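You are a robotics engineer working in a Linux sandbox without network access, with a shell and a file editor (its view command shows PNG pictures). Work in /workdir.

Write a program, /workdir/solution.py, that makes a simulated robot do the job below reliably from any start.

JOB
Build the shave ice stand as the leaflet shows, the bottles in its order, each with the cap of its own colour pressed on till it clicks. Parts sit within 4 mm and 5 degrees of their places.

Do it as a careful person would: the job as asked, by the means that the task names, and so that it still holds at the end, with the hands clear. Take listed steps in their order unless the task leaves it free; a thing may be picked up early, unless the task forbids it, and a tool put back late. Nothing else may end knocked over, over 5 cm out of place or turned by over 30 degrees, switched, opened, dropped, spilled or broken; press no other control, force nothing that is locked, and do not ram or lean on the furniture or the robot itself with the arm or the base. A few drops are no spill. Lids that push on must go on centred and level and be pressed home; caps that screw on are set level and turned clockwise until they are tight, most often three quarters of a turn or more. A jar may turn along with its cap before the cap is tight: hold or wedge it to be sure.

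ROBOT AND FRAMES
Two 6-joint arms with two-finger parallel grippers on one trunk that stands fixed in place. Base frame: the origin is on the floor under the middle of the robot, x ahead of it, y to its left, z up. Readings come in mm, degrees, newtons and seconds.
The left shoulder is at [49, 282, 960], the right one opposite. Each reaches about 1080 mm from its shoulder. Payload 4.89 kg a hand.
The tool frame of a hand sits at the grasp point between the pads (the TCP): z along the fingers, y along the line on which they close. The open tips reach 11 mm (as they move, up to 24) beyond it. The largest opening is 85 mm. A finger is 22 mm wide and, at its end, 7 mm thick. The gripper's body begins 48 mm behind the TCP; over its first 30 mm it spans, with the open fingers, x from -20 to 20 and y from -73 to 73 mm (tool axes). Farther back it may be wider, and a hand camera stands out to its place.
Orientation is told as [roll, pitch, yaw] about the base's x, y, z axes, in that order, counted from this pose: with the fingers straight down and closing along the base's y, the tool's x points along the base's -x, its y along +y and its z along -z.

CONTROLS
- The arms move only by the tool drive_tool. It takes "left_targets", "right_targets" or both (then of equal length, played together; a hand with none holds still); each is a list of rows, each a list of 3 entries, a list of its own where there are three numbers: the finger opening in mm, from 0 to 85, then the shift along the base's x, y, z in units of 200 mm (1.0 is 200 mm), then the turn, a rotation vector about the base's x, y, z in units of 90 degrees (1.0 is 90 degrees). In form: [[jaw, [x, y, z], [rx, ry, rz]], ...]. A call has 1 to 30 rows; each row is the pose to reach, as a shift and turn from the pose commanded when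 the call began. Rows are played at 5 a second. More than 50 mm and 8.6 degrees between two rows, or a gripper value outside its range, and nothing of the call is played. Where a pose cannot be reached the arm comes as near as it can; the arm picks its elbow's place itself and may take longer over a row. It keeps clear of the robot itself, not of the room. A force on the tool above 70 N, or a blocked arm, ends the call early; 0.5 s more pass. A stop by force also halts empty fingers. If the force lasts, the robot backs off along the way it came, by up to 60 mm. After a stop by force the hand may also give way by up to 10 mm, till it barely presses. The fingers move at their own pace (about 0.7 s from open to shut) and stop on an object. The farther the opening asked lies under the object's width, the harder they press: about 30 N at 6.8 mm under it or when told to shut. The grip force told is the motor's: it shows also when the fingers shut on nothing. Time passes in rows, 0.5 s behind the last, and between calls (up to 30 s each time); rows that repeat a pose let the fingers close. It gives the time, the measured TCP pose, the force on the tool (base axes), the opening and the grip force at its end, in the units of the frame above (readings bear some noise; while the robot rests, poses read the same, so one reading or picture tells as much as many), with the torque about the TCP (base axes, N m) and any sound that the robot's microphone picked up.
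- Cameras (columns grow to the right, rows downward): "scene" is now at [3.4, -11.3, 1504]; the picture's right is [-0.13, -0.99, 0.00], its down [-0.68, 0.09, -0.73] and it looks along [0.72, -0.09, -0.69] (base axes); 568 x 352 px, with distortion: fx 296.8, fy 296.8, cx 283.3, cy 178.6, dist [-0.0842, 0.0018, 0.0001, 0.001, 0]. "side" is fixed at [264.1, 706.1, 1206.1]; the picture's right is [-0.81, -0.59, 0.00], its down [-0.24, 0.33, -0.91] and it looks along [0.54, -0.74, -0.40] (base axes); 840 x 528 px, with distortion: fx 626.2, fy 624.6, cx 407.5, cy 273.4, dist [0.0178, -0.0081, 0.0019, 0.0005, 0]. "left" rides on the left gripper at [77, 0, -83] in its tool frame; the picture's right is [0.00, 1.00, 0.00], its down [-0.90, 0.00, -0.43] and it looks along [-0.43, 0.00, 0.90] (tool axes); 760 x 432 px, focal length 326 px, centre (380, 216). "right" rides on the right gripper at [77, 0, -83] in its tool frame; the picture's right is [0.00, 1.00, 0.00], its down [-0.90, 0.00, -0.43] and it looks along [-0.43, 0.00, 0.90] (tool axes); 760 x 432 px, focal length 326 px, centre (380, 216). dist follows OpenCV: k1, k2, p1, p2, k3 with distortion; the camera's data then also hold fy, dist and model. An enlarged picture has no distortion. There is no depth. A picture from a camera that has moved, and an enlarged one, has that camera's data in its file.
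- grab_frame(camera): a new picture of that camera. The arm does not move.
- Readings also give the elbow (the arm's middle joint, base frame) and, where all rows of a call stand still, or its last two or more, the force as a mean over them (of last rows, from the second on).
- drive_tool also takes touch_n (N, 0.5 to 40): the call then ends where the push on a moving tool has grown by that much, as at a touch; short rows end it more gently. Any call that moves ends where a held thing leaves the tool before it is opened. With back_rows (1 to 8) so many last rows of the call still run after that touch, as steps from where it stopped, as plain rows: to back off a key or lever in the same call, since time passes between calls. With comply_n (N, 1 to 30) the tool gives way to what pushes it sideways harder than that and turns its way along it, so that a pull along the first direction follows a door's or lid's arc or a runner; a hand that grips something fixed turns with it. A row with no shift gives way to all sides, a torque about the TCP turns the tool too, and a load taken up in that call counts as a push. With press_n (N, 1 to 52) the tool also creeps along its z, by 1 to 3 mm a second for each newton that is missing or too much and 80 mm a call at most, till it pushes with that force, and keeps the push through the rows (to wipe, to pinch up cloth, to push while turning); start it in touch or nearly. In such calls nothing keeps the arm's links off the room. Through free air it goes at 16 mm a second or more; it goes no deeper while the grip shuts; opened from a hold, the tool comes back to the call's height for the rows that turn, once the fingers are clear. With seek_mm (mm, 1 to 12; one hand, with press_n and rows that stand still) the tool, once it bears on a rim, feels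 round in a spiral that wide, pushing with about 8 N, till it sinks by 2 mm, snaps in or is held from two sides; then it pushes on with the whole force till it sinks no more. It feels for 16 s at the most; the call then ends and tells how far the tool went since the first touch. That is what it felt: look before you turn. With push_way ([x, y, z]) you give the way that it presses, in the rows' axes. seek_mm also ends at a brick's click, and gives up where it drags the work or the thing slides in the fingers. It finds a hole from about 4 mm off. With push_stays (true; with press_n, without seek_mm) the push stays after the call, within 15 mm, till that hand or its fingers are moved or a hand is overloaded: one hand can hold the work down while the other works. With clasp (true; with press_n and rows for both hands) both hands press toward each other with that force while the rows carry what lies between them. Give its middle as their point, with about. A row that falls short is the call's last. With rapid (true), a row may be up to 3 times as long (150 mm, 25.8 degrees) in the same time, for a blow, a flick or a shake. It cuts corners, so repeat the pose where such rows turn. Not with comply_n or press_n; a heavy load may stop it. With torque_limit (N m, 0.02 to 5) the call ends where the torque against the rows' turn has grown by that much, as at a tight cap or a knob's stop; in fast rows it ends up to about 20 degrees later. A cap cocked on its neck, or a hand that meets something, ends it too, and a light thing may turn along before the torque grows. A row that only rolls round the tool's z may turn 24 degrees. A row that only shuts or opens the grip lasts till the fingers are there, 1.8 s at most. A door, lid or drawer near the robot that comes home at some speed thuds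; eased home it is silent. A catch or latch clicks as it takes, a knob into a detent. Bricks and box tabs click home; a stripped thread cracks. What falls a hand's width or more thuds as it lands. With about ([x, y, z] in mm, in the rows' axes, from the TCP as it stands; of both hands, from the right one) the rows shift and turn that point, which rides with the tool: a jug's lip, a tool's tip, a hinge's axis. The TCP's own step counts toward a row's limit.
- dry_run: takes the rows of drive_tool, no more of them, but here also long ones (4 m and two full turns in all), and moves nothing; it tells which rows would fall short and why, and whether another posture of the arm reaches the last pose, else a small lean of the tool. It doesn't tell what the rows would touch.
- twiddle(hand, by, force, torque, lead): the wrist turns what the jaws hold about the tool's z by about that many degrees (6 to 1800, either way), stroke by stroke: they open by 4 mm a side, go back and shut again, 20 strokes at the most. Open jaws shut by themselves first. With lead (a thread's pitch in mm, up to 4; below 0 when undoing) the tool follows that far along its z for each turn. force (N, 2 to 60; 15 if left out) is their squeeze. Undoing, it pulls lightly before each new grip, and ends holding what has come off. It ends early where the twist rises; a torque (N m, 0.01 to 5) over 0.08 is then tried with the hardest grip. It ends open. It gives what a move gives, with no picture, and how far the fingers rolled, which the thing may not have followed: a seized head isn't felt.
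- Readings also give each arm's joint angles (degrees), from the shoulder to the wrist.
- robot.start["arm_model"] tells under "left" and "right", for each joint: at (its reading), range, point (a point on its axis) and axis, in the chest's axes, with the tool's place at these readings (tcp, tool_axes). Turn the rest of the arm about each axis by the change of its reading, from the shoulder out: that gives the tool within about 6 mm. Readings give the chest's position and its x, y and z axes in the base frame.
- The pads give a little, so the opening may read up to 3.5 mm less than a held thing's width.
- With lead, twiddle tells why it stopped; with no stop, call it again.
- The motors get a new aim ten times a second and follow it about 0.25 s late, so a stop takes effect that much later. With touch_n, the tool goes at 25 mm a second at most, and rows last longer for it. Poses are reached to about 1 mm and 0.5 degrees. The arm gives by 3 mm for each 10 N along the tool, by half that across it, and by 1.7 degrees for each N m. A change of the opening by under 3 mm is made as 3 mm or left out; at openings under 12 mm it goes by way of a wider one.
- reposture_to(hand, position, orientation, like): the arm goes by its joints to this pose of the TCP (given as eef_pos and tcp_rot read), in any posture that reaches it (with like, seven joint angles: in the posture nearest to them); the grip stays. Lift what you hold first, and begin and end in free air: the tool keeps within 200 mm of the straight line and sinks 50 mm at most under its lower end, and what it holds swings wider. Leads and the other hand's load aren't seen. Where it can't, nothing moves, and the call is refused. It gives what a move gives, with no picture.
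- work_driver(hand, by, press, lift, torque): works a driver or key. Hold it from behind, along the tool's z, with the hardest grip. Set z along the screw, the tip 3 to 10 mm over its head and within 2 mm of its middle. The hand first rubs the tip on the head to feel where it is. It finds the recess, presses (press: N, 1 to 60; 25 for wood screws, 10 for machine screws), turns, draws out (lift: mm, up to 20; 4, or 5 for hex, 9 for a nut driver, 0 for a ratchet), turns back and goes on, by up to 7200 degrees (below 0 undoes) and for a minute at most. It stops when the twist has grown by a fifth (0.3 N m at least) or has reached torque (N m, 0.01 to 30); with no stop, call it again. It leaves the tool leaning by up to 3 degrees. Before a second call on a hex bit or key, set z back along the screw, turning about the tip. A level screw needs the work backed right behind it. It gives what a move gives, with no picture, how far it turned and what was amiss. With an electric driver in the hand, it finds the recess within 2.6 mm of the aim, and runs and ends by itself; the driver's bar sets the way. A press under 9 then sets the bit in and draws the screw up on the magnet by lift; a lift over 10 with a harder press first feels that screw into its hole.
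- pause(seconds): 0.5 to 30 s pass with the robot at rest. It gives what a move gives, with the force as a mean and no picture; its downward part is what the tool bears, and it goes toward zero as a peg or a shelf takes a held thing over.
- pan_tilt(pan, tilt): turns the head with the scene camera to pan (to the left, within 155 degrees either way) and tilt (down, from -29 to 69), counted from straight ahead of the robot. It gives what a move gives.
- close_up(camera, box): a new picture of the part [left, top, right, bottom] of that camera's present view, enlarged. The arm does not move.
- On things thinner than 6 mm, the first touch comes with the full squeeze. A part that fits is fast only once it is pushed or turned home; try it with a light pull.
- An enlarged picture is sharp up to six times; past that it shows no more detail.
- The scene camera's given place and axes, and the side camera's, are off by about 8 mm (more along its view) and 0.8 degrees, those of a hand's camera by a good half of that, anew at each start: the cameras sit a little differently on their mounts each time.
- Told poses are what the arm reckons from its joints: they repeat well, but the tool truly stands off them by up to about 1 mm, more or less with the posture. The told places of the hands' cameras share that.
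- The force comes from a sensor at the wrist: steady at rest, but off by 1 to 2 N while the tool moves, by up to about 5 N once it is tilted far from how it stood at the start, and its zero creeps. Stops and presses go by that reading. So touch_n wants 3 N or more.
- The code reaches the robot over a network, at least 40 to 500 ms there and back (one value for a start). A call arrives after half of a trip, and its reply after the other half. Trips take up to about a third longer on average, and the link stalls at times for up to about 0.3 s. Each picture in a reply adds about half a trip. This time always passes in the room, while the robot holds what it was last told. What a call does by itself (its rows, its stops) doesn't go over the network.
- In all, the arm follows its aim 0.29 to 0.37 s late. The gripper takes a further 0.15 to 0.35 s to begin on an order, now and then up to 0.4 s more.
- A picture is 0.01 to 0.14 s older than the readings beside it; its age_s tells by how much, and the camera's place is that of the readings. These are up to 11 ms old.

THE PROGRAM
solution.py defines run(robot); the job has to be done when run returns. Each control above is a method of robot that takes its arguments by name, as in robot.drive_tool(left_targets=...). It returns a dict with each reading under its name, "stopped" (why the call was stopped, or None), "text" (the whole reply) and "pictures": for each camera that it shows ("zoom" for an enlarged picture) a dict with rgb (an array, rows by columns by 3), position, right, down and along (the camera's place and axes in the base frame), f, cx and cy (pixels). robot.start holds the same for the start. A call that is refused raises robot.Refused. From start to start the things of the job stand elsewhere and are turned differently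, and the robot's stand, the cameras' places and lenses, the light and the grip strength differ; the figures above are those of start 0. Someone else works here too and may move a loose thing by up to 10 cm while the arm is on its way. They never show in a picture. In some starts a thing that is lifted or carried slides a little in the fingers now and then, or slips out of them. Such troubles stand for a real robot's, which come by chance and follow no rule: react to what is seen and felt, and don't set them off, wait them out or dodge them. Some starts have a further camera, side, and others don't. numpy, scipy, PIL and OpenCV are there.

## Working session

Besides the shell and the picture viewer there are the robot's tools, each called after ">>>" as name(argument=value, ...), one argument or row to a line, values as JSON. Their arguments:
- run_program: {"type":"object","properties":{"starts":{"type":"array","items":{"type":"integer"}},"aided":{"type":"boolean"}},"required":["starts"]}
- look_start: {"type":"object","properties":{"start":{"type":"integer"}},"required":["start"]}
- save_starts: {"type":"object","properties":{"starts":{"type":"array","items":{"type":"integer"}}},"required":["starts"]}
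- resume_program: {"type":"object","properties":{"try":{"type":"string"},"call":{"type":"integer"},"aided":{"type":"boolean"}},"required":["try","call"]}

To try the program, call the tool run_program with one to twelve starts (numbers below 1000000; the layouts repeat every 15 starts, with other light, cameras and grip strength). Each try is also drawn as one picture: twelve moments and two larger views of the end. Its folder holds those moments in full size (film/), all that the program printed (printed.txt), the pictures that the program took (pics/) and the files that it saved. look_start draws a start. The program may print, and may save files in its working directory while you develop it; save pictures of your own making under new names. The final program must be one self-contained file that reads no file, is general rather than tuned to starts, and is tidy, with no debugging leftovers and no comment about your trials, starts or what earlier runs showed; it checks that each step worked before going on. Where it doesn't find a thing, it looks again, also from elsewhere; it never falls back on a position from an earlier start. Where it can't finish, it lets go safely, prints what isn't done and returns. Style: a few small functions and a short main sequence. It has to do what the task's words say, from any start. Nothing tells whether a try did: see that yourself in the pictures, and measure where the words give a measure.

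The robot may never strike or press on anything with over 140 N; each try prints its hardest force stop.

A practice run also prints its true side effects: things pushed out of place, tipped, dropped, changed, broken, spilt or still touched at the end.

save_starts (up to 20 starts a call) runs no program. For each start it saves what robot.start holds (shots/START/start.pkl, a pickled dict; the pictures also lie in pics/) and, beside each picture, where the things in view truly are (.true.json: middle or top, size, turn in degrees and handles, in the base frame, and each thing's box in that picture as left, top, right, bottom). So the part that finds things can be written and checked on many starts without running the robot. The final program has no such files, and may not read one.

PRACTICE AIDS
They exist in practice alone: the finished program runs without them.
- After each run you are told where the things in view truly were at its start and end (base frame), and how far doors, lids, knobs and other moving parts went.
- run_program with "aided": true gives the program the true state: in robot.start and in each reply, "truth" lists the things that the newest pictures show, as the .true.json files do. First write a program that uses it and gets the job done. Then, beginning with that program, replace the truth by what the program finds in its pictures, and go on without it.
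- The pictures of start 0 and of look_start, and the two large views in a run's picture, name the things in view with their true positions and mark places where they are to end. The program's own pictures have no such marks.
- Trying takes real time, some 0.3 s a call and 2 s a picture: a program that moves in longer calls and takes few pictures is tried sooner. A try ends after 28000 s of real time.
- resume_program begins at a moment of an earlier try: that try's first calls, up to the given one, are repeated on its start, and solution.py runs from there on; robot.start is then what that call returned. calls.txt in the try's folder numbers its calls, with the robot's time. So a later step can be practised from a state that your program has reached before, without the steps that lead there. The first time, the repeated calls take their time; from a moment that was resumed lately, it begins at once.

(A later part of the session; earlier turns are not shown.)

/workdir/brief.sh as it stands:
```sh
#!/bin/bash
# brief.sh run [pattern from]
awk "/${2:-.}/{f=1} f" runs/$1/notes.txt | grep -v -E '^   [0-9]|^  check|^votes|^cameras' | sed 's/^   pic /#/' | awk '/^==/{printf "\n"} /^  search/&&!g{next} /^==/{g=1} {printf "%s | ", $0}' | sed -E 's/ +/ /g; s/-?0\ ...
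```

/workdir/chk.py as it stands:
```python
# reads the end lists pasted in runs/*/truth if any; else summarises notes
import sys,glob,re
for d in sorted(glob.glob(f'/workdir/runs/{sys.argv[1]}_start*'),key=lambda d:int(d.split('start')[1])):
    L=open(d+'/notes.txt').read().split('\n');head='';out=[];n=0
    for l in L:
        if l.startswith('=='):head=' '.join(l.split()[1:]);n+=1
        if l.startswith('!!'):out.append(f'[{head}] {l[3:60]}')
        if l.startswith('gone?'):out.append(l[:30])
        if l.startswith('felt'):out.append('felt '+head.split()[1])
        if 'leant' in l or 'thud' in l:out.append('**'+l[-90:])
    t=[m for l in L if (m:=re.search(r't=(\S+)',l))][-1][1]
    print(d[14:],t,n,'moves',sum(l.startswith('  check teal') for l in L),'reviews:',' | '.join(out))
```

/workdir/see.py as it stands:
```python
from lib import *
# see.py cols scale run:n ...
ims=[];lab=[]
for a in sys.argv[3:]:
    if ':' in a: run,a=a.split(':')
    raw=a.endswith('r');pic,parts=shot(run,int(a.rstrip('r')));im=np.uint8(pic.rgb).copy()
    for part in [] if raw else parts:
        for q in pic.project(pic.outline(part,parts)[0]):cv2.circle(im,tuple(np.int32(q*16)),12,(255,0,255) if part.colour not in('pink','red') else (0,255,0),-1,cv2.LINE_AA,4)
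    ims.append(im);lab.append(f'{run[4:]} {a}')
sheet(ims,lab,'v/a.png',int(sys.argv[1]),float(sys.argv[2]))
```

>>> run_program(
  starts=[33,35,36,37,38,40,41,42],
)

```text
start 33: the program ran to its end; ended at 1358 s after 442 calls; force stops 0; side effects: none; picture: runs/010_start33/film.png
truly, at the start (base frame, mm): stand base middle [901.0, -50.0, 752.0], turned -91.0 degrees; five-hole rail middle [669.0, 150.0, 745.0], turned -94.0 degrees; three-hole rail middle [662.0, -225.0, 745.0], turned -88.0 degrees; surfboard sign middle [915.0, -324.0, 833.0], turned -95.0 degrees; stepped end block middle [802.0, -268.0, 769.0], turned -93.0 degrees; stepped end block middle [786.0, -363.0, 769.0], turned 82.0 degrees; cherry bottle middle [816.0, 317.0, 795.0], turned 177.0 degrees; mango bottle middle [1053.0, 290.0, 795.0], turned 53.0 degrees; lemon bottle middle [788.0, 245.0, 795.0], turned -179.0 degrees; lime bottle middle [855.0, 215.0, 795.0], turned -136.0 degrees; coconut bottle middle [949.0, 203.0, 795.0], turned -26.0 degrees; shave ice cup middle [747.0, -467.0, 770.0], turned 148.0 degrees; shave ice cup middle [941.0, -511.0, 770.0], turned -162.0 degrees; shave ice cup middle [1057.0, -403.0, 770.0], turned -163.0 degrees; nozzle cap middle [1107.0, 195.0, 750.0], turned -96.0 degrees; nozzle cap middle [960.0, 355.0, 750.0], turned -147.0 degrees
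truly, at the end (base frame, mm): stand base middle [899.0, -50.0, 752.0], turned -90.0 degrees; five-hole rail middle [920.0, -49.0, 810.0], turned -90.0 degrees; three-hole rail middle [847.0, -50.0, 782.0], turned -90.0 degrees; surfboard sign middle [1017.0, -52.0, 812.0], turned -89.0 degrees; stepped end block middle [883.0, 110.0, 786.0], turned -90.0 degrees; stepped end block middle [883.0, -210.0, 786.0], turned -90.0 degrees; cherry bottle middle [920.0, 65.0, 812.0], turned 150.0 degrees; mango bottle middle [920.0, 7.0, 812.0], turned 12.0 degrees; lemon bottle middle [922.0, -50.0, 815.0], turned 145.0 degrees; lime bottle middle [754.0, -129.0, 765.0], turned -79.0 degrees; coconut bottle middle [920.0, -163.0, 812.0], turned -39.0 degrees; shave ice cup middle [848.0, -140.0, 787.0], turned 162.0 degrees; shave ice cup middle [847.0, 40.0, 787.0], turned -123.0 degrees; shave ice cup middle [847.0, -50.0, 787.0], turned -139.0 degrees; nozzle cap middle [920.0, 65.0, 876.0], turned 178.0 degrees; nozzle cap middle [920.0, 7.0, 876.0], turned -175.0 degrees
blue cap: stopped in row 5 (right hand): the held thing left the tool; the commanded pose is now the measured one
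Not done: tan five-hole rail, red bottle, orange bottle, yellow bottle, green bottle, blue bottle, green cap, brown sign

start 35: the program ran to its end; ended at 1014 s after 348 calls; force stops 0; side effects: none; picture: runs/010_start35/film.png
truly, at the start (base frame, mm): stand base middle [865.0, -100.0, 752.0], turned -90.0 degrees; five-hole rail middle [679.0, 67.0, 745.0], turned 85.0 degrees; three-hole rail middle [637.0, -417.0, 745.0], turned -88.0 degrees; surfboard sign middle [956.0, -377.0, 833.0], turned -89.0 degrees; stepped end block middle [814.0, -326.0, 769.0], turned -88.0 degrees; stepped end block middle [703.0, -204.0, 769.0], turned 0.0 degrees; cherry bottle middle [873.0, 422.0, 795.0], turned -50.0 degrees; mango bottle middle [783.0, 321.0, 795.0], turned -52.0 degrees; lemon bottle middle [856.0, 249.0, 795.0], turned 39.0 degrees; lime bottle middle [814.0, 123.0, 795.0], turned 90.0 degrees; coconut bottle middle [1086.0, 322.0, 795.0], turned 20.0 degrees; shave ice cup middle [813.0, -448.0, 770.0], turned -8.0 degrees; shave ice cup middle [906.0, -587.0, 770.0], turned 62.0 degrees; shave ice cup middle [1105.0, -517.0, 770.0], turned -67.0 degrees; nozzle cap middle [784.0, 186.0, 760.0], turned -167.0 degrees; nozzle cap middle [907.0, 135.0, 750.0], turned -29.0 degrees
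truly, at the end (base frame, mm): stand base middle [865.0, -100.0, 752.0], turned -90.0 degrees; five-hole rail middle [888.0, -99.0, 807.0], turned 90.0 degrees; three-hole rail middle [813.0, -100.0, 782.0], turned 90.0 degrees; surfboard sign middle [939.0, -101.0, 850.0], turned -91.0 degrees; stepped end block middle [850.0, 60.0, 786.0], turned -90.0 degrees; stepped end block middle [850.0, -260.0, 786.0], turned -90.0 degrees; cherry bottle middle [888.0, 13.0, 812.0], turned -101.0 degrees; mango bottle middle [889.0, -42.0, 812.0], turned -74.0 degrees; lemon bottle middle [888.0, -100.0, 812.0], turned -6.0 degrees; lime bottle middle [887.0, -156.0, 812.0], turned 60.0 degrees; coconut bottle middle [887.0, -215.0, 812.0], turned -19.0 degrees; shave ice cup middle [814.0, -100.0, 787.0], turned -21.0 degrees; shave ice cup middle [814.0, -11.0, 787.0], turned 97.0 degrees; shave ice cup middle [812.0, -190.0, 787.0], turned -52.0 degrees; nozzle cap middle [888.0, 13.0, 876.0], turned -172.0 degrees; nozzle cap middle [889.0, -42.0, 876.0], turned -155.0 degrees
The stand is built.

start 36: the program ran to its end; ended at 1388 s after 454 calls; force stops 0; side effects: none; picture: runs/010_start36/film.png
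truly, at the start (base frame, mm): stand base middle [860.0, -101.0, 752.0], turned -90.0 degrees; five-hole rail middle [670.0, 245.0, 745.0], turned 79.0 degrees; three-hole rail middle [676.0, -257.0, 745.0], turned -98.0 degrees; surfboard sign middle [966.0, -387.0, 833.0], turned -77.0 degrees; stepped end block middle [815.0, -326.0, 769.0], turned -97.0 degrees; stepped end block middle [842.0, -384.0, 769.0], turned -95.0 degrees; cherry bottle middle [838.0, 258.0, 795.0], turned 1.0 degrees; mango bottle middle [1017.0, 38.0, 795.0], turned 57.0 degrees; lemon bottle middle [844.0, 148.0, 795.0], turned 170.0 degrees; lime bottle middle [1043.0, 250.0, 795.0], turned -146.0 degrees; coconut bottle middle [947.0, 247.0, 795.0], turned 131.0 degrees; shave ice cup middle [699.0, -552.0, 770.0], turned 170.0 degrees; shave ice cup middle [937.0, -525.0, 770.0], turned -98.0 degrees; shave ice cup middle [1105.0, -360.0, 770.0], turned -123.0 degrees; nozzle cap middle [711.0, 12.0, 750.0], turned 122.0 degrees; nozzle cap middle [909.0, 126.0, 750.0], turned -64.0 degrees
truly, at the end (base frame, mm): stand base middle [860.0, -101.0, 752.0], turned -90.0 degrees; five-hole rail middle [883.0, -100.0, 807.0], turned 90.0 degrees; three-hole rail middle [808.0, -100.0, 782.0], turned -91.0 degrees; surfboard sign middle [934.0, -102.0, 850.0], turned -91.0 degrees; stepped end block middle [847.0, 60.0, 786.0], turned -90.0 degrees; stepped end block middle [844.0, -260.0, 786.0], turned -90.0 degrees; cherry bottle middle [885.0, 13.0, 812.0], turned -22.0 degrees; mango bottle middle [884.0, -43.0, 812.0], turned 70.0 degrees; lemon bottle middle [885.0, -101.0, 812.0], turned 146.0 degrees; lime bottle middle [884.0, -157.0, 812.0], turned -169.0 degrees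; coconut bottle middle [884.0, -214.0, 812.0], turned 101.0 degrees; shave ice cup middle [809.0, -10.0, 787.0], turned -160.0 degrees; shave ice cup middle [808.0, -100.0, 787.0], turned -63.0 degrees; shave ice cup middle [807.0, -189.0, 787.0], turned -116.0 degrees; nozzle cap middle [885.0, 13.0, 876.0], turned 141.0 degrees; nozzle cap middle [884.0, -43.0, 876.0], turned -172.0 degrees
brown sign: it doesn't go in
The stand is built.

start 37: the program ran to its end; ended at 970 s after 349 calls; force stops 0; side effects: none; picture: runs/010_start37/film.png
truly, at the start (base frame, mm): stand base middle [856.0, -103.0, 752.0], turned -90.0 degrees; five-hole rail middle [685.0, 100.0, 745.0], turned -89.0 degrees; three-hole rail middle [665.0, -322.0, 745.0], turned -91.0 degrees; surfboard sign middle [1012.0, -384.0, 833.0], turned -63.0 degrees; stepped end block middle [829.0, -333.0, 769.0], turned -96.0 degrees; stepped end block middle [741.0, -581.0, 769.0], turned 62.0 degrees; cherry bottle middle [827.0, 242.0, 795.0], turned -1.0 degrees; mango bottle middle [741.0, 341.0, 795.0], turned 60.0 degrees; lemon bottle middle [757.0, 201.0, 795.0], turned -176.0 degrees; lime bottle middle [848.0, 168.0, 795.0], turned -110.0 degrees; coconut bottle middle [941.0, 188.0, 795.0], turned 83.0 degrees; shave ice cup middle [762.0, -409.0, 770.0], turned -19.0 degrees; shave ice cup middle [869.0, -521.0, 770.0], turned -11.0 degrees; shave ice cup middle [1096.0, -539.0, 770.0], turned -120.0 degrees; nozzle cap middle [937.0, 255.0, 750.0], turned -6.0 degrees; nozzle cap middle [767.0, 396.0, 750.0], turned -151.0 degrees
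truly, at the end (base frame, mm): stand base middle [856.0, -101.0, 752.0], turned -89.0 degrees; five-hole rail middle [879.0, -101.0, 807.0], turned 90.0 degrees; three-hole rail middle [804.0, -101.0, 782.0], turned 90.0 degrees; surfboard sign middle [931.0, -100.0, 850.0], turned -90.0 degrees; stepped end block middle [843.0, -261.0, 786.0], turned -90.0 degrees; stepped end block middle [840.0, 59.0, 786.0], turned -90.0 degrees; cherry bottle middle [878.0, 13.0, 812.0], turned -9.0 degrees; mango bottle middle [879.0, -44.0, 812.0], turned 40.0 degrees; lemon bottle middle [880.0, -101.0, 812.0], turned -174.0 degrees; lime bottle middle [878.0, -158.0, 812.0], turned -104.0 degrees; coconut bottle middle [879.0, -216.0, 812.0], turned 59.0 degrees; shave ice cup middle [804.0, -11.0, 787.0], turned -9.0 degrees; shave ice cup middle [804.0, -101.0, 787.0], turned -31.0 degrees; shave ice cup middle [805.0, -190.0, 787.0], turned -104.0 degrees; nozzle cap middle [878.0, 13.0, 876.0], turned 150.0 degrees; nozzle cap middle [879.0, -44.0, 876.0], turned -173.0 degrees
The stand is built.

start 38: the program ran to its end; ended at 1012 s after 342 calls; force stops 0; side effects: none; picture: runs/010_start38/film.png
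truly, at the start (base frame, mm): stand base middle [844.0, -82.0, 752.0], turned -88.0 degrees; five-hole rail middle [690.0, 94.0, 745.0], turned -89.0 degrees; three-hole rail middle [650.0, -297.0, 745.0], turned -90.0 degrees; surfboard sign middle [922.0, -394.0, 833.0], turned -84.0 degrees; stepped end block middle [813.0, -338.0, 769.0], turned -94.0 degrees; stepped end block middle [788.0, -440.0, 769.0], turned 72.0 degrees; cherry bottle middle [957.0, 246.0, 795.0], turned 106.0 degrees; mango bottle middle [1017.0, 91.0, 795.0], turned 26.0 degrees; lemon bottle middle [930.0, 316.0, 795.0], turned 173.0 degrees; lime bottle middle [1041.0, 199.0, 795.0], turned -68.0 degrees; coconut bottle middle [914.0, 166.0, 795.0], turned 57.0 degrees; shave ice cup middle [680.0, -530.0, 770.0], turned -34.0 degrees; shave ice cup middle [962.0, -586.0, 770.0], turned 2.0 degrees; shave ice cup middle [1073.0, -483.0, 770.0], turned -81.0 degrees; nozzle cap middle [920.0, 391.0, 750.0], turned -168.0 degrees; nozzle cap middle [802.0, 379.0, 750.0], turned 85.0 degrees
truly, at the end (base frame, mm): stand base middle [844.0, -83.0, 752.0], turned -89.0 degrees; five-hole rail middle [867.0, -82.0, 807.0], turned -89.0 degrees; three-hole rail middle [793.0, -84.0, 782.0], turned 91.0 degrees; surfboard sign middle [918.0, -82.0, 850.0], turned -89.0 degrees; stepped end block middle [833.0, -243.0, 786.0], turned -89.0 degrees; stepped end block middle [826.0, 77.0, 786.0], turned -89.0 degrees; cherry bottle middle [864.0, 33.0, 812.0], turned 88.0 degrees; mango bottle middle [866.0, -25.0, 812.0], turned -45.0 degrees; lemon bottle middle [867.0, -81.0, 812.0], turned 174.0 degrees; lime bottle middle [869.0, -138.0, 812.0], turned -97.0 degrees; coconut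 bottle middle [870.0, -196.0, 812.0], turned 23.0 degrees; shave ice cup middle [791.0, 6.0, 787.0], turned -22.0 degrees; shave ice cup middle [794.0, -84.0, 787.0], turned 37.0 degrees; shave ice cup middle [795.0, -174.0, 787.0], turned -70.0 degrees; nozzle cap middle [864.0, 33.0, 876.0], turned 108.0 degrees; nozzle cap middle [866.0, -25.0, 876.0], turned 157.0 degrees
The stand is built.

start 40: the program ran to its end; ended at 1751 s after 617 calls; force stops 0; side effects: none; picture: runs/010_start40/film.png
truly, at the start (base frame, mm): stand base middle [847.0, -17.0, 752.0], turned -88.0 degrees; five-hole rail middle [685.0, 150.0, 745.0], turned -89.0 degrees; three-hole rail middle [672.0, -322.0, 745.0], turned -86.0 degrees; surfboard sign middle [975.0, -357.0, 833.0], turned -82.0 degrees; stepped end block middle [824.0, -251.0, 769.0], turned -70.0 degrees; stepped end block middle [1112.0, -399.0, 769.0], turned 18.0 degrees; cherry bottle middle [851.0, 295.0, 795.0], turned -43.0 degrees; mango bottle middle [967.0, 314.0, 795.0], turned 87.0 degrees; lemon bottle middle [814.0, 224.0, 795.0], turned 52.0 degrees; lime bottle middle [967.0, 233.0, 795.0], turned 33.0 degrees; coconut bottle middle [886.0, 215.0, 795.0], turned -167.0 degrees; shave ice cup middle [784.0, -335.0, 770.0], turned 106.0 degrees; shave ice cup middle [832.0, -513.0, 770.0], turned 122.0 degrees; shave ice cup middle [894.0, -414.0, 770.0], turned -75.0 degrees; nozzle cap middle [712.0, 394.0, 750.0], turned 37.0 degrees; nozzle cap middle [783.0, 297.0, 750.0], turned 46.0 degrees
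truly, at the end (base frame, mm): stand base middle [848.0, -16.0, 752.0], turned -89.0 degrees; five-hole rail middle [869.0, -17.0, 808.0], turned -89.0 degrees; three-hole rail middle [796.0, -17.0, 782.0], turned 91.0 degrees; surfboard sign middle [918.0, -15.0, 849.0], turned -89.0 degrees; stepped end block middle [829.0, 143.0, 786.0], turned -89.0 degrees; stepped end block middle [836.0, -177.0, 786.0], turned -89.0 degrees; cherry bottle middle [868.0, 97.0, 812.0], turned -29.0 degrees; mango bottle middle [869.0, 40.0, 812.0], turned 69.0 degrees; lemon bottle middle [871.0, -17.0, 815.0], turned 13.0 degrees; lime bottle middle [871.0, -73.0, 812.0], turned -33.0 degrees; coconut bottle middle [872.0, -131.0, 812.0], turned -151.0 degrees; shave ice cup middle [795.0, 74.0, 787.0], turned 77.0 degrees; shave ice cup middle [798.0, -107.0, 787.0], turned 121.0 degrees; shave ice cup middle [797.0, -17.0, 787.0], turned -50.0 degrees; nozzle cap middle [868.0, 97.0, 876.0], turned 123.0 degrees; nozzle cap middle [869.0, 40.0, 876.0], turned 158.0 degrees
brown three-hole rail: it slipped out of the fingers
yellow cap: stopped in row 5 (right hand): the held thing left the tool; the commanded pose is now the measured one
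yellow cap: stopped in row 6 (right hand): the held thing left the tool; the commanded pose is now the measured one
yellow cap: stopped in row 6 (left hand): the held thing left the tool; the commanded pose is now the measured one
yellow cap: stopped in row 5 (left hand): the held thing left the tool; the commanded pose is now the measured one
yellow cap: stopped in row 6 (right hand): the held thing left the tool; the commanded pose is now the measured one
yellow cap: no click was heard
yellow cap: no click was heard
yellow cap: stopped in row 6 (right hand): the held thing left the tool; the commanded pose is now the measured one
yellow cap: no free way
yellow cap: no free way
yellow cap: no free way
yellow cap: no click was heard
Not done: yellow bottle, yellow cap, brown sign

start 41: the program ran to its end; ended at 1870 s after 690 calls; force stops 0; side effects: none; picture: runs/010_start41/film.png
truly, at the start (base frame, mm): stand base middle [865.0, -100.0, 752.0], turned -90.0 degrees; five-hole rail middle [683.0, 273.0, 745.0], turned 78.0 degrees; three-hole rail middle [656.0, -251.0, 745.0], turned -91.0 degrees; surfboard sign middle [945.0, -363.0, 833.0], turned -81.0 degrees; stepped end block middle [816.0, -335.0, 769.0], turned 89.0 degrees; stepped end block middle [833.0, -377.0, 769.0], turned -93.0 degrees; cherry bottle middle [1073.0, 195.0, 795.0], turned 3.0 degrees; mango bottle middle [933.0, 229.0, 795.0], turned 85.0 degrees; lemon bottle middle [958.0, 309.0, 795.0], turned 0.0 degrees; lime bottle middle [861.0, 146.0, 795.0], turned 58.0 degrees; coconut bottle middle [1034.0, 322.0, 795.0], turned 102.0 degrees; shave ice cup middle [723.0, -523.0, 770.0], turned 0.0 degrees; shave ice cup middle [892.0, -490.0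, 770.0], turned 116.0 degrees; shave ice cup middle [1065.0, -391.0, 770.0], turned -3.0 degrees; nozzle cap middle [792.0, 233.0, 750.0], turned -76.0 degrees; nozzle cap middle [849.0, 286.0, 750.0], turned -30.0 degrees
truly, at the end (base frame, mm): stand base middle [866.0, -100.0, 752.0], turned -90.0 degrees; five-hole rail middle [889.0, -101.0, 807.0], turned 90.0 degrees; three-hole rail middle [815.0, -101.0, 782.0], turned -90.0 degrees; surfboard sign middle [940.0, -100.0, 850.0], turned -90.0 degrees; stepped end block middle [851.0, 59.0, 786.0], turned -90.0 degrees; stepped end block middle [851.0, -261.0, 786.0], turned -90.0 degrees; cherry bottle middle [889.0, 13.0, 812.0], turned -29.0 degrees; mango bottle middle [890.0, -44.0, 812.0], turned 49.0 degrees; lemon bottle middle [890.0, -102.0, 812.0], turned -54.0 degrees; lime bottle middle [890.0, -158.0, 812.0], turned 45.0 degrees; coconut bottle middle [890.0, -216.0, 812.0], turned 57.0 degrees; shave ice cup middle [814.0, -101.0, 787.0], turned 45.0 degrees; shave ice cup middle [814.0, -11.0, 787.0], turned 152.0 degrees; shave ice cup middle [816.0, -191.0, 787.0], turned -42.0 degrees; nozzle cap middle [889.0, 13.0, 876.0], turned 141.0 degrees; nozzle cap middle [890.0, -44.0, 876.0], turned 142.0 degrees
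ne
yellow cap: stopped in row 5 (left hand): the held thing left the tool; the commanded pose is now the measured one
yellow cap: stopped in row 6 (right hand): the held thing left the tool; the commanded pose is now the measured one
yellow cap: stopped in row 6 (right hand): the held thing left the tool; the commanded pose is now the measured one
yellow cap: stopped in row 6 (right hand): the held thing left the tool; the commanded pose is now the measured one
yellow cap: stopped in row 7 (left hand): the held thing left the tool; the commanded pose is now the measured one
yellow cap: stopped in row 5 (right hand): the held thing left the tool; the commanded pose is now the measured one
yellow cap: no click was heard
yellow cap: stopped in row 6 (right hand): the held thing left the tool; the commanded pose is now the measured one
yellow cap: stopped in row 6 (right hand): the held thing left the tool; the commanded pose is now the measured one
yellow cap: no click was heard
yellow cap: stopped in row 6 (left hand): the held thing left the tool; the commanded pose is now the measured one
yellow cap: stopped in row 5 (right hand): the held thing left the tool; the commanded pose is now the measured one
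yellow cap: stopped in row 6 (left hand): the held thing left the tool; the commanded pose is now the measured one
yellow cap: no click was heard
blue cap: stopped in row 4 (right hand): the held thing left the tool; the commanded pose is now the measured one
blue cap: stopped in row 5 (right hand): the held thing left the tool; the commanded pose is now the measured one
blue cap: stopped in row 5 (right hand): the held thing left the tool; the commanded pose is now the measured one
blue cap: stopped in row 5 (right hand): the held thing left the tool; the commanded pose is now the measured one
blue cap: stopped in row 5 (right hand): the held thing left the tool; the commanded pose is now the measured one
blue cap: no click was heard
blue cap: no click was heard
blue cap: stopped in row 5 (right hand): the held thing left the tool; the commanded pose is now the measured one
blue cap: stopped in row 5 (right hand): the held thing left the tool; the commanded pose is now the measured one
blue cap: stopped in row 6 (left hand): the held thing left the tool; the commanded pose is now the measured one
blue cap: stopped in row 6 (right hand): the held thing left the tool; the commanded pose is now the measured one
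blue cap: no click was heard
The stand is built.

start 42: the program ran to its end; ended at 1041 s after 377 calls; force stops 0; side effects: none; picture: runs/010_start42/film.png
truly, at the start (base frame, mm): stand base middle [865.0, -100.0, 752.0], turned -90.0 degrees; five-hole rail middle [715.0, 110.0, 745.0], turned -92.0 degrees; three-hole rail middle [650.0, -267.0, 745.0], turned -91.0 degrees; surfboard sign middle [945.0, -365.0, 833.0], turned -87.0 degrees; stepped end block middle [828.0, -317.0, 769.0], turned 83.0 degrees; stepped end block middle [765.0, -420.0, 769.0], turned -156.0 degrees; cherry bottle middle [938.0, 318.0, 795.0], turned -100.0 degrees; mango bottle middle [1028.0, 240.0, 795.0], turned 147.0 degrees; lemon bottle middle [1077.0, 319.0, 795.0], turned 49.0 degrees; lime bottle middle [865.0, 223.0, 795.0], turned -11.0 degrees; coconut bottle middle [852.0, 412.0, 795.0], turned -12.0 degrees; shave ice cup middle [876.0, -529.0, 770.0], turned -116.0 degrees; shave ice cup middle [666.0, -580.0, 770.0], turned -109.0 degrees; shave ice cup middle [969.0, -527.0, 770.0], turned -25.0 degrees; nozzle cap middle [712.0, -106.0, 750.0], turned 123.0 degrees; nozzle cap middle [920.0, 118.0, 750.0], turned -170.0 degrees
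truly, at the end (base frame, mm): stand base middle [865.0, -103.0, 752.0], turned -89.0 degrees; five-hole rail middle [887.0, -102.0, 807.0], turned -90.0 degrees; three-hole rail middle [813.0, -102.0, 782.0], turned -90.0 degrees; surfboard sign middle [939.0, -102.0, 850.0], turned -90.0 degrees; stepped end block middle [851.0, -263.0, 786.0], turned -90.0 degrees; stepped end block middle [848.0, 58.0, 786.0], turned -89.0 degrees; cherry bottle middle [886.0, 12.0, 812.0], turned -116.0 degrees; mango bottle middle [887.0, -45.0, 812.0], turned 103.0 degrees; lemon bottle middle [888.0, -101.0, 812.0], turned 17.0 degrees; lime bottle middle [888.0, -159.0, 812.0], turned -23.0 degrees; coconut bottle middle [887.0, -217.0, 812.0], turned -56.0 degrees; shave ice cup middle [813.0, -103.0, 787.0], turned -63.0 degrees; shave ice cup middle [812.0, -12.0, 787.0], turned -77.0 degrees; shave ice cup middle [814.0, -192.0, 787.0], turned 7.0 degrees; nozzle cap middle [886.0, 12.0, 876.0], turned -174.0 degrees; nozzle cap middle [887.0, -45.0, 876.0], turned 172.0 degrees
The stand is built.
```

```bash
cd /workdir && export OMP_NUM_THREADS=1 OPENBLAS_NUM_THREADS=1 && python chk.py 010 | sed 's/stopped in row . (\w* hand): //g' | cut -c1-330; echo; grep -n -m1 -B42 -A22 "!! stopped" runs/010_start41/notes.txt | grep -v "check\|pic" | cut -d- -f2- | cut -c1-190 | head -48
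```

```text
010_start33 1358/2195 26 moves 4 reviews: felt end | felt three-hole | [blue cap left 26 0.3 seat 54.0 60.0] the held thing left the to | felt sign | felt sign | felt sign
010_start35 1014/1626 25 moves 1 reviews: 
010_start36 1388/2103 26 moves 4 reviews: felt sign | felt sign | felt sign | [brown sign right 11.8 0.0 seat 50.0 50.0] it doesn't go in | felt sign
010_start37 970/1568 24 moves 1 reviews: felt end | felt sign
010_start38 1011/1596 24 moves 1 reviews: felt end
010_start40 1751/2988 38 moves 8 reviews: felt end | **0.9] w46.1/46 g0  stopped in row 11 (right hand): the held thing left the tool heard: thud | [brown three-hole rail right 54 0.2 seat 0.0 0.0] it slipped out of the fingers | [yellow cap right 26 0.0 seat 10.0 10.0] the held thing left the to | [yellow cap right 26 0.0 seat 
010_start41 1870/2671 49 moves 7 reviews: [yellow cap right 26 0.0 seat 10.0 10.0] the held thing left the to | [yellow cap right 26 0.0 seat 9.0 10.0] the held thing left the to | [yellow cap left 26 0.0 seat 31.0 30.0] the held thing left the too | [yellow cap right 26 0.0 seat 29.0 30.0] the held thing left the to | [yellow c
010_start42 1041/1714 25 moves 2 reviews: felt end

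   135 t=344/652 l [1066.   195.2  821.7] F[-0.5 -0.7 -0.7] w37.6/30 g32   
   136 t=346/655 l [1066.1  196.4  849.7] F[ 0.1 -1.3 -2.1] w37.6/30 g32   
   137 t=351/660 l [881.5  18.9 907.7] F[ 0.5 -0.3 -0.7] w37.6/30 g33   
in hand 0 0.89 [-0.8 -0.6 -0.9  0.1 -0.2 -0.1]
host 0.8 [-0.1  0.   0.   0.   0.   0. ]
   139 t=353/665 l [881.7  19.1 896.2] F[ 0.1  0.1 -0.6] w37.6/30 g32   
   140 t=355/668 l [881.1  19.9 881.4] F[ 0.2 -0.3 -0.2] w37.6/30 g32 [5]  
   141 t=360/674 l [881.4  19.  838.5] F[ 0.4 -0.1  0.2] w37.6/30 g32 [5] stopped in row 17 (left hand): TOUCH 
short by [ 0.1 -0.2  1.3]
   142 t=361/675 l [881.4  19.  838.5] F[ 0.1 -0.1 -0.3] w50.4/50 g0   
   143 t=364/677 l [858.2  42.  927.6] F[ 0.2 -0.5 -1.2] w50.4/50 g0   
after 0.85 [-0.  -0.2  0.8] [-0.2 -0.2  0. ] 
== yellow cap right 26 0.0 seat 54.0 60.0
   145 t=372/690 l [ 400.6  559.8 1099.8] F[ 1.  -0.2  0. ] w50.4/50 g0   
   146 t=378/694 r [581.4 -29.  849.4] F[ 0.5 -1.2 -0.9] w38.4/38 g0   
confirm 0.72 [-0.4  0.7 -0.   0.  -0.  -0. ]
   148 t=384/699 r [620.7 -46.8 765.1] F[ 0.7 -1.7 -0.6] w38.4/38 g0 [6]  
   149 t=386/701 r [620.7 -46.8 765.1] F[ 0.7 -1.6 -0.7] w26.0/18 g32   
   150 t=388/703 r [619.8 -46.7 792.4] F[ 0.4 -1.3 -1.1] w26.0/18 g32   
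   151 t=392/710 r [765.9 -57.9 842.3] F[-0.2 -0.8 -1.6] w26.0/18 g32   
   152 t=396/716 r [ 872.2 -103.9  899.3] F[ 0.3 -0.3 -2.5] w26.0/18 g32   
in hand 0 0.96 [-0.7 -0.5  0.   0.1 -0.8 -0.2]
host 0.91 [-0.4 -0.2  0.   0.   0.   0. ]
   154 t=398/720 r [ 872.2 -104.9  889.1] F[ 0.6  0.  -2.4] w26.0/18 g32   
   155 t=400/726 r [ 871.7 -104.1  873.2] F[ 0.2 -1.1 -2.2] w26.0/18 g32 [5]  
   156 t=402/729 r [ 871.7 -104.   872.2] F[ 0.7 -0.7  1.6] w26.0/18 g32 [5]  
short by [ 0.1  0.2 -0.3]
   157 t=403/730 r [ 871.6 -103.8  870.1] F[ 0.9 -1.3 -1.8] w38.0/38 g0   
   158 t=406/733 r [ 825.  -115.9  952.3] F[ 0.5 -0.9 -2.7] w38.0/38 g0   
after 0.86 [ 0.2 -0.1  0.1] [-1.  -0.3  0. ] 
== yellow cap right 26 0.0 seat 10.0 10.0
   160 t=410/739 r [892.5 -99.4 938. ] F[ 0.3 -0.2  0.4] w14.8/15 g0   
   161 t=412/740 r [892.6 -99.5 903.4] F[-0.2 -0.9  0.6] w14.8/15 g0   
   162 t=413/743 r [892.  -98.6 899.1] F[0.4 0.3 1.3] w15.2/15 g0 [5] stopped in row 4 (right hand): TOUCH 
short by [-0.3  0.6  0.9]
   163 t=418/752 r [892.9 -98.4 897.2] F[-1.  -0.3 30.1] w14.0/15 g4 [30, [0, 0, -1]]  heard: snap
   164 t=419/756 r [889.8 -99.8 933.1] F[ 0.1 -0.3 -0.2] w15.6/15 g0  stopped in row 5 (right hand): the held thing left the tool 
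249:!! stopped in row 5 (right hand): the held thing left the tool; the commanded pose is now the measured one
   165 t=421/757 r [ 889.9 -100.   933.2] F[-0.2  0.4  0. ] w37.6/38 g0   
   166 t=423/758 r [ 890.1  -99.8 1003.5] F[ 0.1  0.1 -0.4] w37.6/38 g0   
== yellow cap right 26 0.0 seat 9.0 10.0
   167 t=428/763 r [885.6 -94.6 937.8] F[0.  0.5 0.3] w14.8/15 g0   
   168 t=430/764 r [885.6 -93.5 903.4] F[-0.2  0.   0.3] w14.8/15 g0   
   169 t=432/766 r [886.4 -94.7 897.8] F[-0.2  0.4  4. ] w14.8/15 g0 [5]  
short by [ 0.5 -0.4 -0.4]
   170 t=435/773 r [887.5 -94.7 896.8] F[-0.8  0.2 30.8] w15.6/15 g3 [30, [0, 0, -1]]  
   171 t=440/784 r [888.4 -94.6 896.7] F[-2.7  0.4 53. ] w15.6/15 g5 [52, [0, 0, -1]]  
   172 t=441/787 r [883.5 -97.5 927. ] F[-0.8  0.4 -0.1] w14.8/15 g0  stopped in row 5 (right hand): the held thing left the tool 
```

```bash
cd /workdir && ./brief.sh 010_start33 "== brown sign" 700 | sed -E 's/#[0-9]+ \| (#[0-9]+ \| )+/#.. /g'; grep -A18 "== brown sign" runs/010_start33/notes.txt | cut -c1-200 | head -20; ./brief.sh 010_start36 "== brown sign.*seat" 900 | sed -E 's/#[0-9]+ \| (#[0-9]+ \| )+/#.. /g'
```

```text
== brown sign right 11.8 0.0 seat 40.0 40.0 | confirm 0.96 [0.6 0.3 0 0 0 -0.2] | #317 | in hand 0 0.77 [-4.2 0.5 2.9 -0.1 -3. 0.1] | host 0.75 [0.4 0.3 0 0 0 0] | #322 | short by [-0.2 0.3 8.5] | felt [4.3 0.4 6.4] | in hand 0 0.85 [-4.8 -0.6 2.4 0.3 -3.2 -0.1] | host 0.74 [0.1 0.1 0 0 0 0] | #326 | in hand 0 0.74 [0.9 0.9 -0.7 -0.2 0.7 0.3] | host 0.72 [-0.3 0.1 0 0 0 0] | #328 | short by [0 -0.1 8.] | felt [-0.3 -2.7 6.9] | in hand 0 0.71 [-7.2 0.1 3.7 0.1 -4.7 0] | host 0.74 [-0.1 0 0 0 0 0] | #332 | in hand 0 0.74 [-2.2 -0.7 0.7 -0.1 -1.3 0] | host 0.74 [0 -0.3 0 0 0 0] | #334 | short by [0.2 0.1 7.] | felt [2.2 -3.2 -4.1] | in hand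 8 0.63 [-1.7 0.1 1.5 -0.1 -1.5 0] | host 0.52 [-0.4 0.

== brown sign right 11.8 0.0 seat 40.0 40.0
   316 t=896/1441 r [ 843.5 -317.6  929.8] F[0.5 0.9 0.7] w24.0/24 g0   
confirm 0.96 [ 0.6  0.3  0.   0.   0.  -0.2]
   pic 317
   318 t=902/1447 r [ 905.4 -322.2  857.3] F[0.4 0.4 0.7] w24.0/24 g0 [6]  
   319 t=903/1448 r [ 905.4 -322.2  857.2] F[0.5 0.2 0.7] w12.0/4 g27   
   320 t=905/1450 r [ 905.5 -322.5  884. ] F[0.6 0.5 0. ] w12.0/4 g26   
   321 t=910/1457 r [962.9 -49.3 898.2] F[0.9 0.  0.6] w12.0/4 g26   
in hand 0 0.77 [-4.2  0.5  2.9 -0.1 -3.   0.1]
host 0.75 [0.4 0.3 0.  0.  0.  0. ]
   pic 322
   323 t=912/1463 r [964.  -50.3 888.6] F[ 0.3 -0.1  0.4] w12.0/4 g26   
   324 t=914/1466 r [964.4 -49.4 881.8] F[0.9 0.2 1.5] w12.0/4 g26 [5] stopped in row 7 (right hand): TOUCH 
short by [-0.2  0.3  8.5]
   325 t=932/1515 r [968.9 -49.3 879.7] F[ 1.9 -0.1  8.1] w12.0/4 g26 [12, [0, 0, -1], 4]  the right tool went since the first touch: [4.7, 0.0, -2.0]
felt [4.3 0.4 6.4]
in hand 0 0.85 [-4.8 -0.6  2.4  0.3 -3.2 -0.1]
host 0.74 [0.1 0.1 0.  0.  0.  0. ]
   pic 326

== brown sign right 11.8 0.0 seat 50.0 50.0 | confirm 0.82 [0.2 0.4 0 0 0 0.2] | #364 | in hand 0 0.93 [1.2 -0.4 -2.2 0 1.5 0.2] | host 0.9 [-0.2 -0.7 0 0 0 0] | #369 | short by [-0.7 0.1 6.6] | felt [-1. 0 0.8] | in hand 3 0.74 [-4.4 0.5 0 0.1 2.1 -0.1] | host 0.89 [-0.2 0.2 0 0 0 0] | #373 | in hand 0 0.91 [2.8 0.5 -2.4 -0.2 2.1 0.4] | host 0.89 [0.1 0.1 0 0 0 0] | #375 | short by [-0.3 -0.1 4.] | felt [2.7 0.8 2.9] | in hand 8 0.69 [-3.4 0.3 3.2 -0.1 -2.8 0.1] | host 0.91 [0.2 -0.2 0 0 0 0] | #380 | in hand 0 0.83 [-2.9 0 4. -0.1 -3.1 0.2] | host 0.9 [-0.2 0.2 0 0 0 0] | #382 | short by [-0.3 -0.3 10.5] | felt [-0.1 -0.7 9.6] | in hand 0 0.75 [-3.5 -0.1 3. 0 -2.8 0] | host 0.88 [0.1 -0.1 0 0 0 0] | #386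 | !! it doesn't go in | search brown sign 0.87 (([760., 313., 749.]), ([0.5, 0.9, -0.1])) False | #.. 
== brown sign left 11.8 0.9 seat 33.0 60.0 | confirm 0.96 [-0.2 -0.1 0 0 0 0] | #417 | in hand 0 0.86 [-0.8 -1.3 -0.6 0.3 0 -0.4] | host 0.88 [0.6 -0.3 0 0 0 0] | #423 | short by [-0.3 0 6.1] | felt [-1.4 -0.9 -0.7] | in hand 0 0.71 [2. -0.3 0.4 0.1 0.5 -0.1] | host 0.85 [0.1 -0.1 0 0 0 0.1] | #427 | after 0.3 [0 -0.7 -0.2] [-0.2 2.2 -0.9] | #.. 
```

```bash
cd /workdir && export OMP_NUM_THREADS=1 OPENBLAS_NUM_THREADS=1 && grep -h "/12 g" runs/010_start3[35]/notes.txt | head -3 | cut -c1-100; ./brief.sh 010_start40 "== brown sign.*seat" 1200 | sed -E 's/#[0-9]+ \| (#[0-9]+ \| )+/#.. /g'; grep -A60 "== brown sign" runs/010_start33/notes.txt | tail -26 | grep -v "pic\|host" | cut -c1-170 | head -14; python see.py 2 0.9 010_start33:322 340 010_start36:369 373
```

```text
   249 t=721/1185 l [1091.9  207.8  768.4] F[ 0.4  1.  -1.7] w18.3/12 g32   
   250 t=723/1188 l [1092.7  207.9  795.8] F[ 0.6  0.8 -2.1] w18.3/12 g31   
   251 t=729/1198 l [926.8 242.7 822.1] F[-0.1  0.6  0. ] w18.3/12 g31   

== brown sign right 11.8 0.0 seat 50.0 50.0 | confirm 0.66 [0.8 0.1 0 0 0 -0.1] | #498 | in hand 0 0.79 [-1.1 0.2 6.9 0.1 -3.7 0] | host 0.87 [-0.3 0.1 0 0 0 0] | #503 | short by [-0.1 0.3 7.2] | felt [-0.5 -2.3 6.2] | in hand 0 0.82 [-5.4 0.1 2.9 0.1 -3.5 0] | host 0.86 [0.3 -0.3 0 0 0 0] | #507 | in hand 0 0.73 [-8.6 -0.4 6.4 0.1 -6.4 0] | host 0.88 [-0.4 0.2 0 0 0 0] | #509 | short by [-0.5 0.5 8.9] | felt [-2.9 0.5 -1.4] | in hand 0 0.71 [5.7 -0.2 -5.1 0 4.8 0] | host 0.71 [-0.1 -0.1 0 0 0 0] | #513 | after 0.12 [0.3 -0.4 1.4] [-0.8 2.9 0.3] | #516 | search brown sign 0.39 (([922., -16., 848.]), ([0.2, 0 , 1.])) False | search yellow cap 0.79 (([886., -17., 875.]), ([0.2, 0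 , 1.])) False | #.. search brown sign 0.25 (([922., -16., 851.]), ([0.1, 0 , 1.])) False | #.. search brown sign 0.54 (([921., -16., 849.]), ([0.2, 0 , 1.])) False | #.. search brown sign 0.25 (([921., -17., 852.]), ([0.1, 0 , 1.])) False | #569

   335 t=962/1595 r [967.5 -48.5 887.7] F[ 1.2 -0.4 -0.1] w12.0/4 g26   
   336 t=964/1602 r [967.2 -49.1 879.3] F[0.5 0.2 0.3] w12.0/4 g26 [5] stopped in row 8 (right hand): TOUCH 
short by [0.2 0.1 7. ]
   337 t=982/1661 r [969.2 -52.4 868.2] F[3.3 3.1 6.9] w12.0/4 g27 [12, [0, 0, -1], 4]  the right tool went since the first touch: [2.8, -3.1, -4.0]
felt [ 2.2 -3.2 -4.1]
in hand 8 0.63 [-1.7  0.1  1.5 -0.1 -1.5  0. ]
   339 t=986/1672 r [969.2 -52.7 868.2] F[0.6 0.8 0.7] w24.0/24 g0   
   340 t=988/1676 r [907.7 -53.7 936.6] F[0.8 0.4 0.1] w24.0/24 g0   
after 0.09 [-0.  -0.3  1.3] [2.3 0.4 0.2] 
   342 t=993/1681 r [ 619.4 -329.5 1109.2] F[0.6 0.3 0.2] w24.0/24 g0   
   343 t=995/1683 r [ 619.5 -329.5 1109.1] F[0.6 0.3 0.3] w85.2/85 g0   
   345 t=999/1686 r [ 760.7 -419.7 1060.1] F[ 0.1  0.2 -0.1] w85.2/85 g0   
   347 t=1003/1690 r [ 839.7 -330.5 1040.2] F[-0.1 -0.5  0.1] w85.2/85 g0   
   349 t=1006/1694 r [ 760.   -59.5 1040.1] F[0.6 0.2 0.4] w85.2/85 g0   Traceback (most recent call last):
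  File "/workdir/see.py", line 6, in <module>
    raw=a.endswith('r');pic,parts=shot(run,int(a.rstrip('r')));im=np.uint8(pic.rgb).copy()
                                  ~~~~^^^^^^^^^^^^^^^^^^^^^^^^
  File "/workdir/lib.py", line 45, in shot
    d=f'/workdir/runs/{run}';L=pickle.load(open(f'{d}/look{n:03d}.pkl','rb'));parts=[];cam=Camera(L['mount'],L['gains'])
                                           ~~~~^^^^^^^^^^^^^^^^^^^^^^^^^^^^^
FileNotFoundError: [Errno 2] No such file or directory: '/workdir/runs/010_start33/look340.pkl'
```

View /workdir/v/a.png

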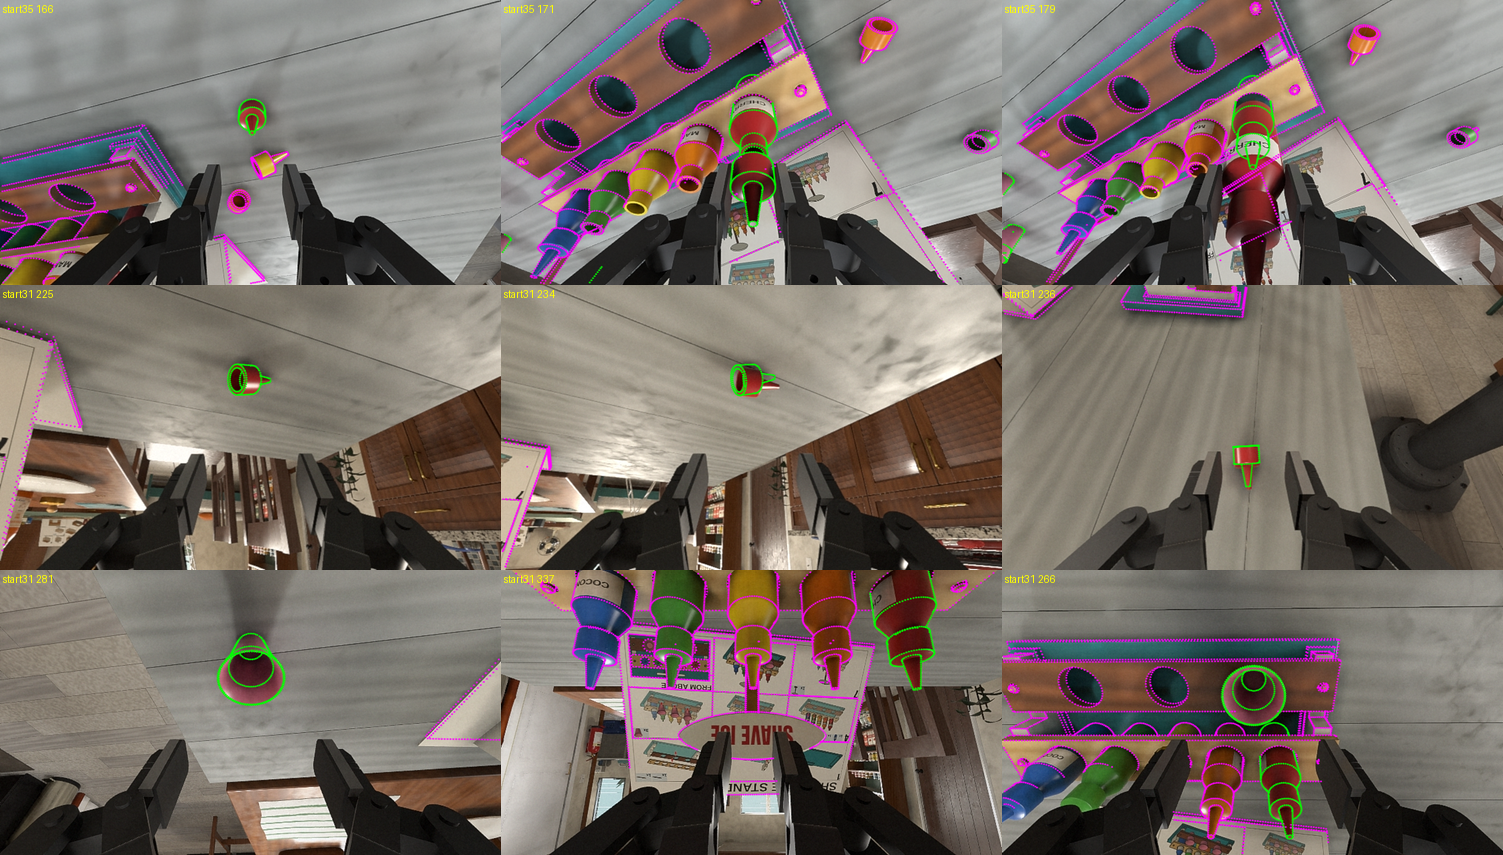

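```bash
cd /workdir && export OMP_NUM_THREADS=1 OPENBLAS_NUM_THREADS=1 && python see.py 2 0.85 010_start33:322 344 010_start36:369 010_start40:503 && python - <<'E'
from PIL import Image
import glob
a=Image.open('/workdir/v/a.png');f=[sorted(glob.glob(f'/workdir/runs/010_start{s}/film/*'))[-1] for s in (33,40)]
ims=[Image.open(x).convert('RGB').crop((220,90,420,240)).resize((400,300),Image.LANCZOS) for x in f]
o=Image.new('RGB',(a.width,a.height+300));o.paste(a,(0,0));[o.paste(i,(400*k,a.height)) for k,i in enumerate(ims)];o.save('/workdir/v/a.png')
E
```

```text
(no output)
```

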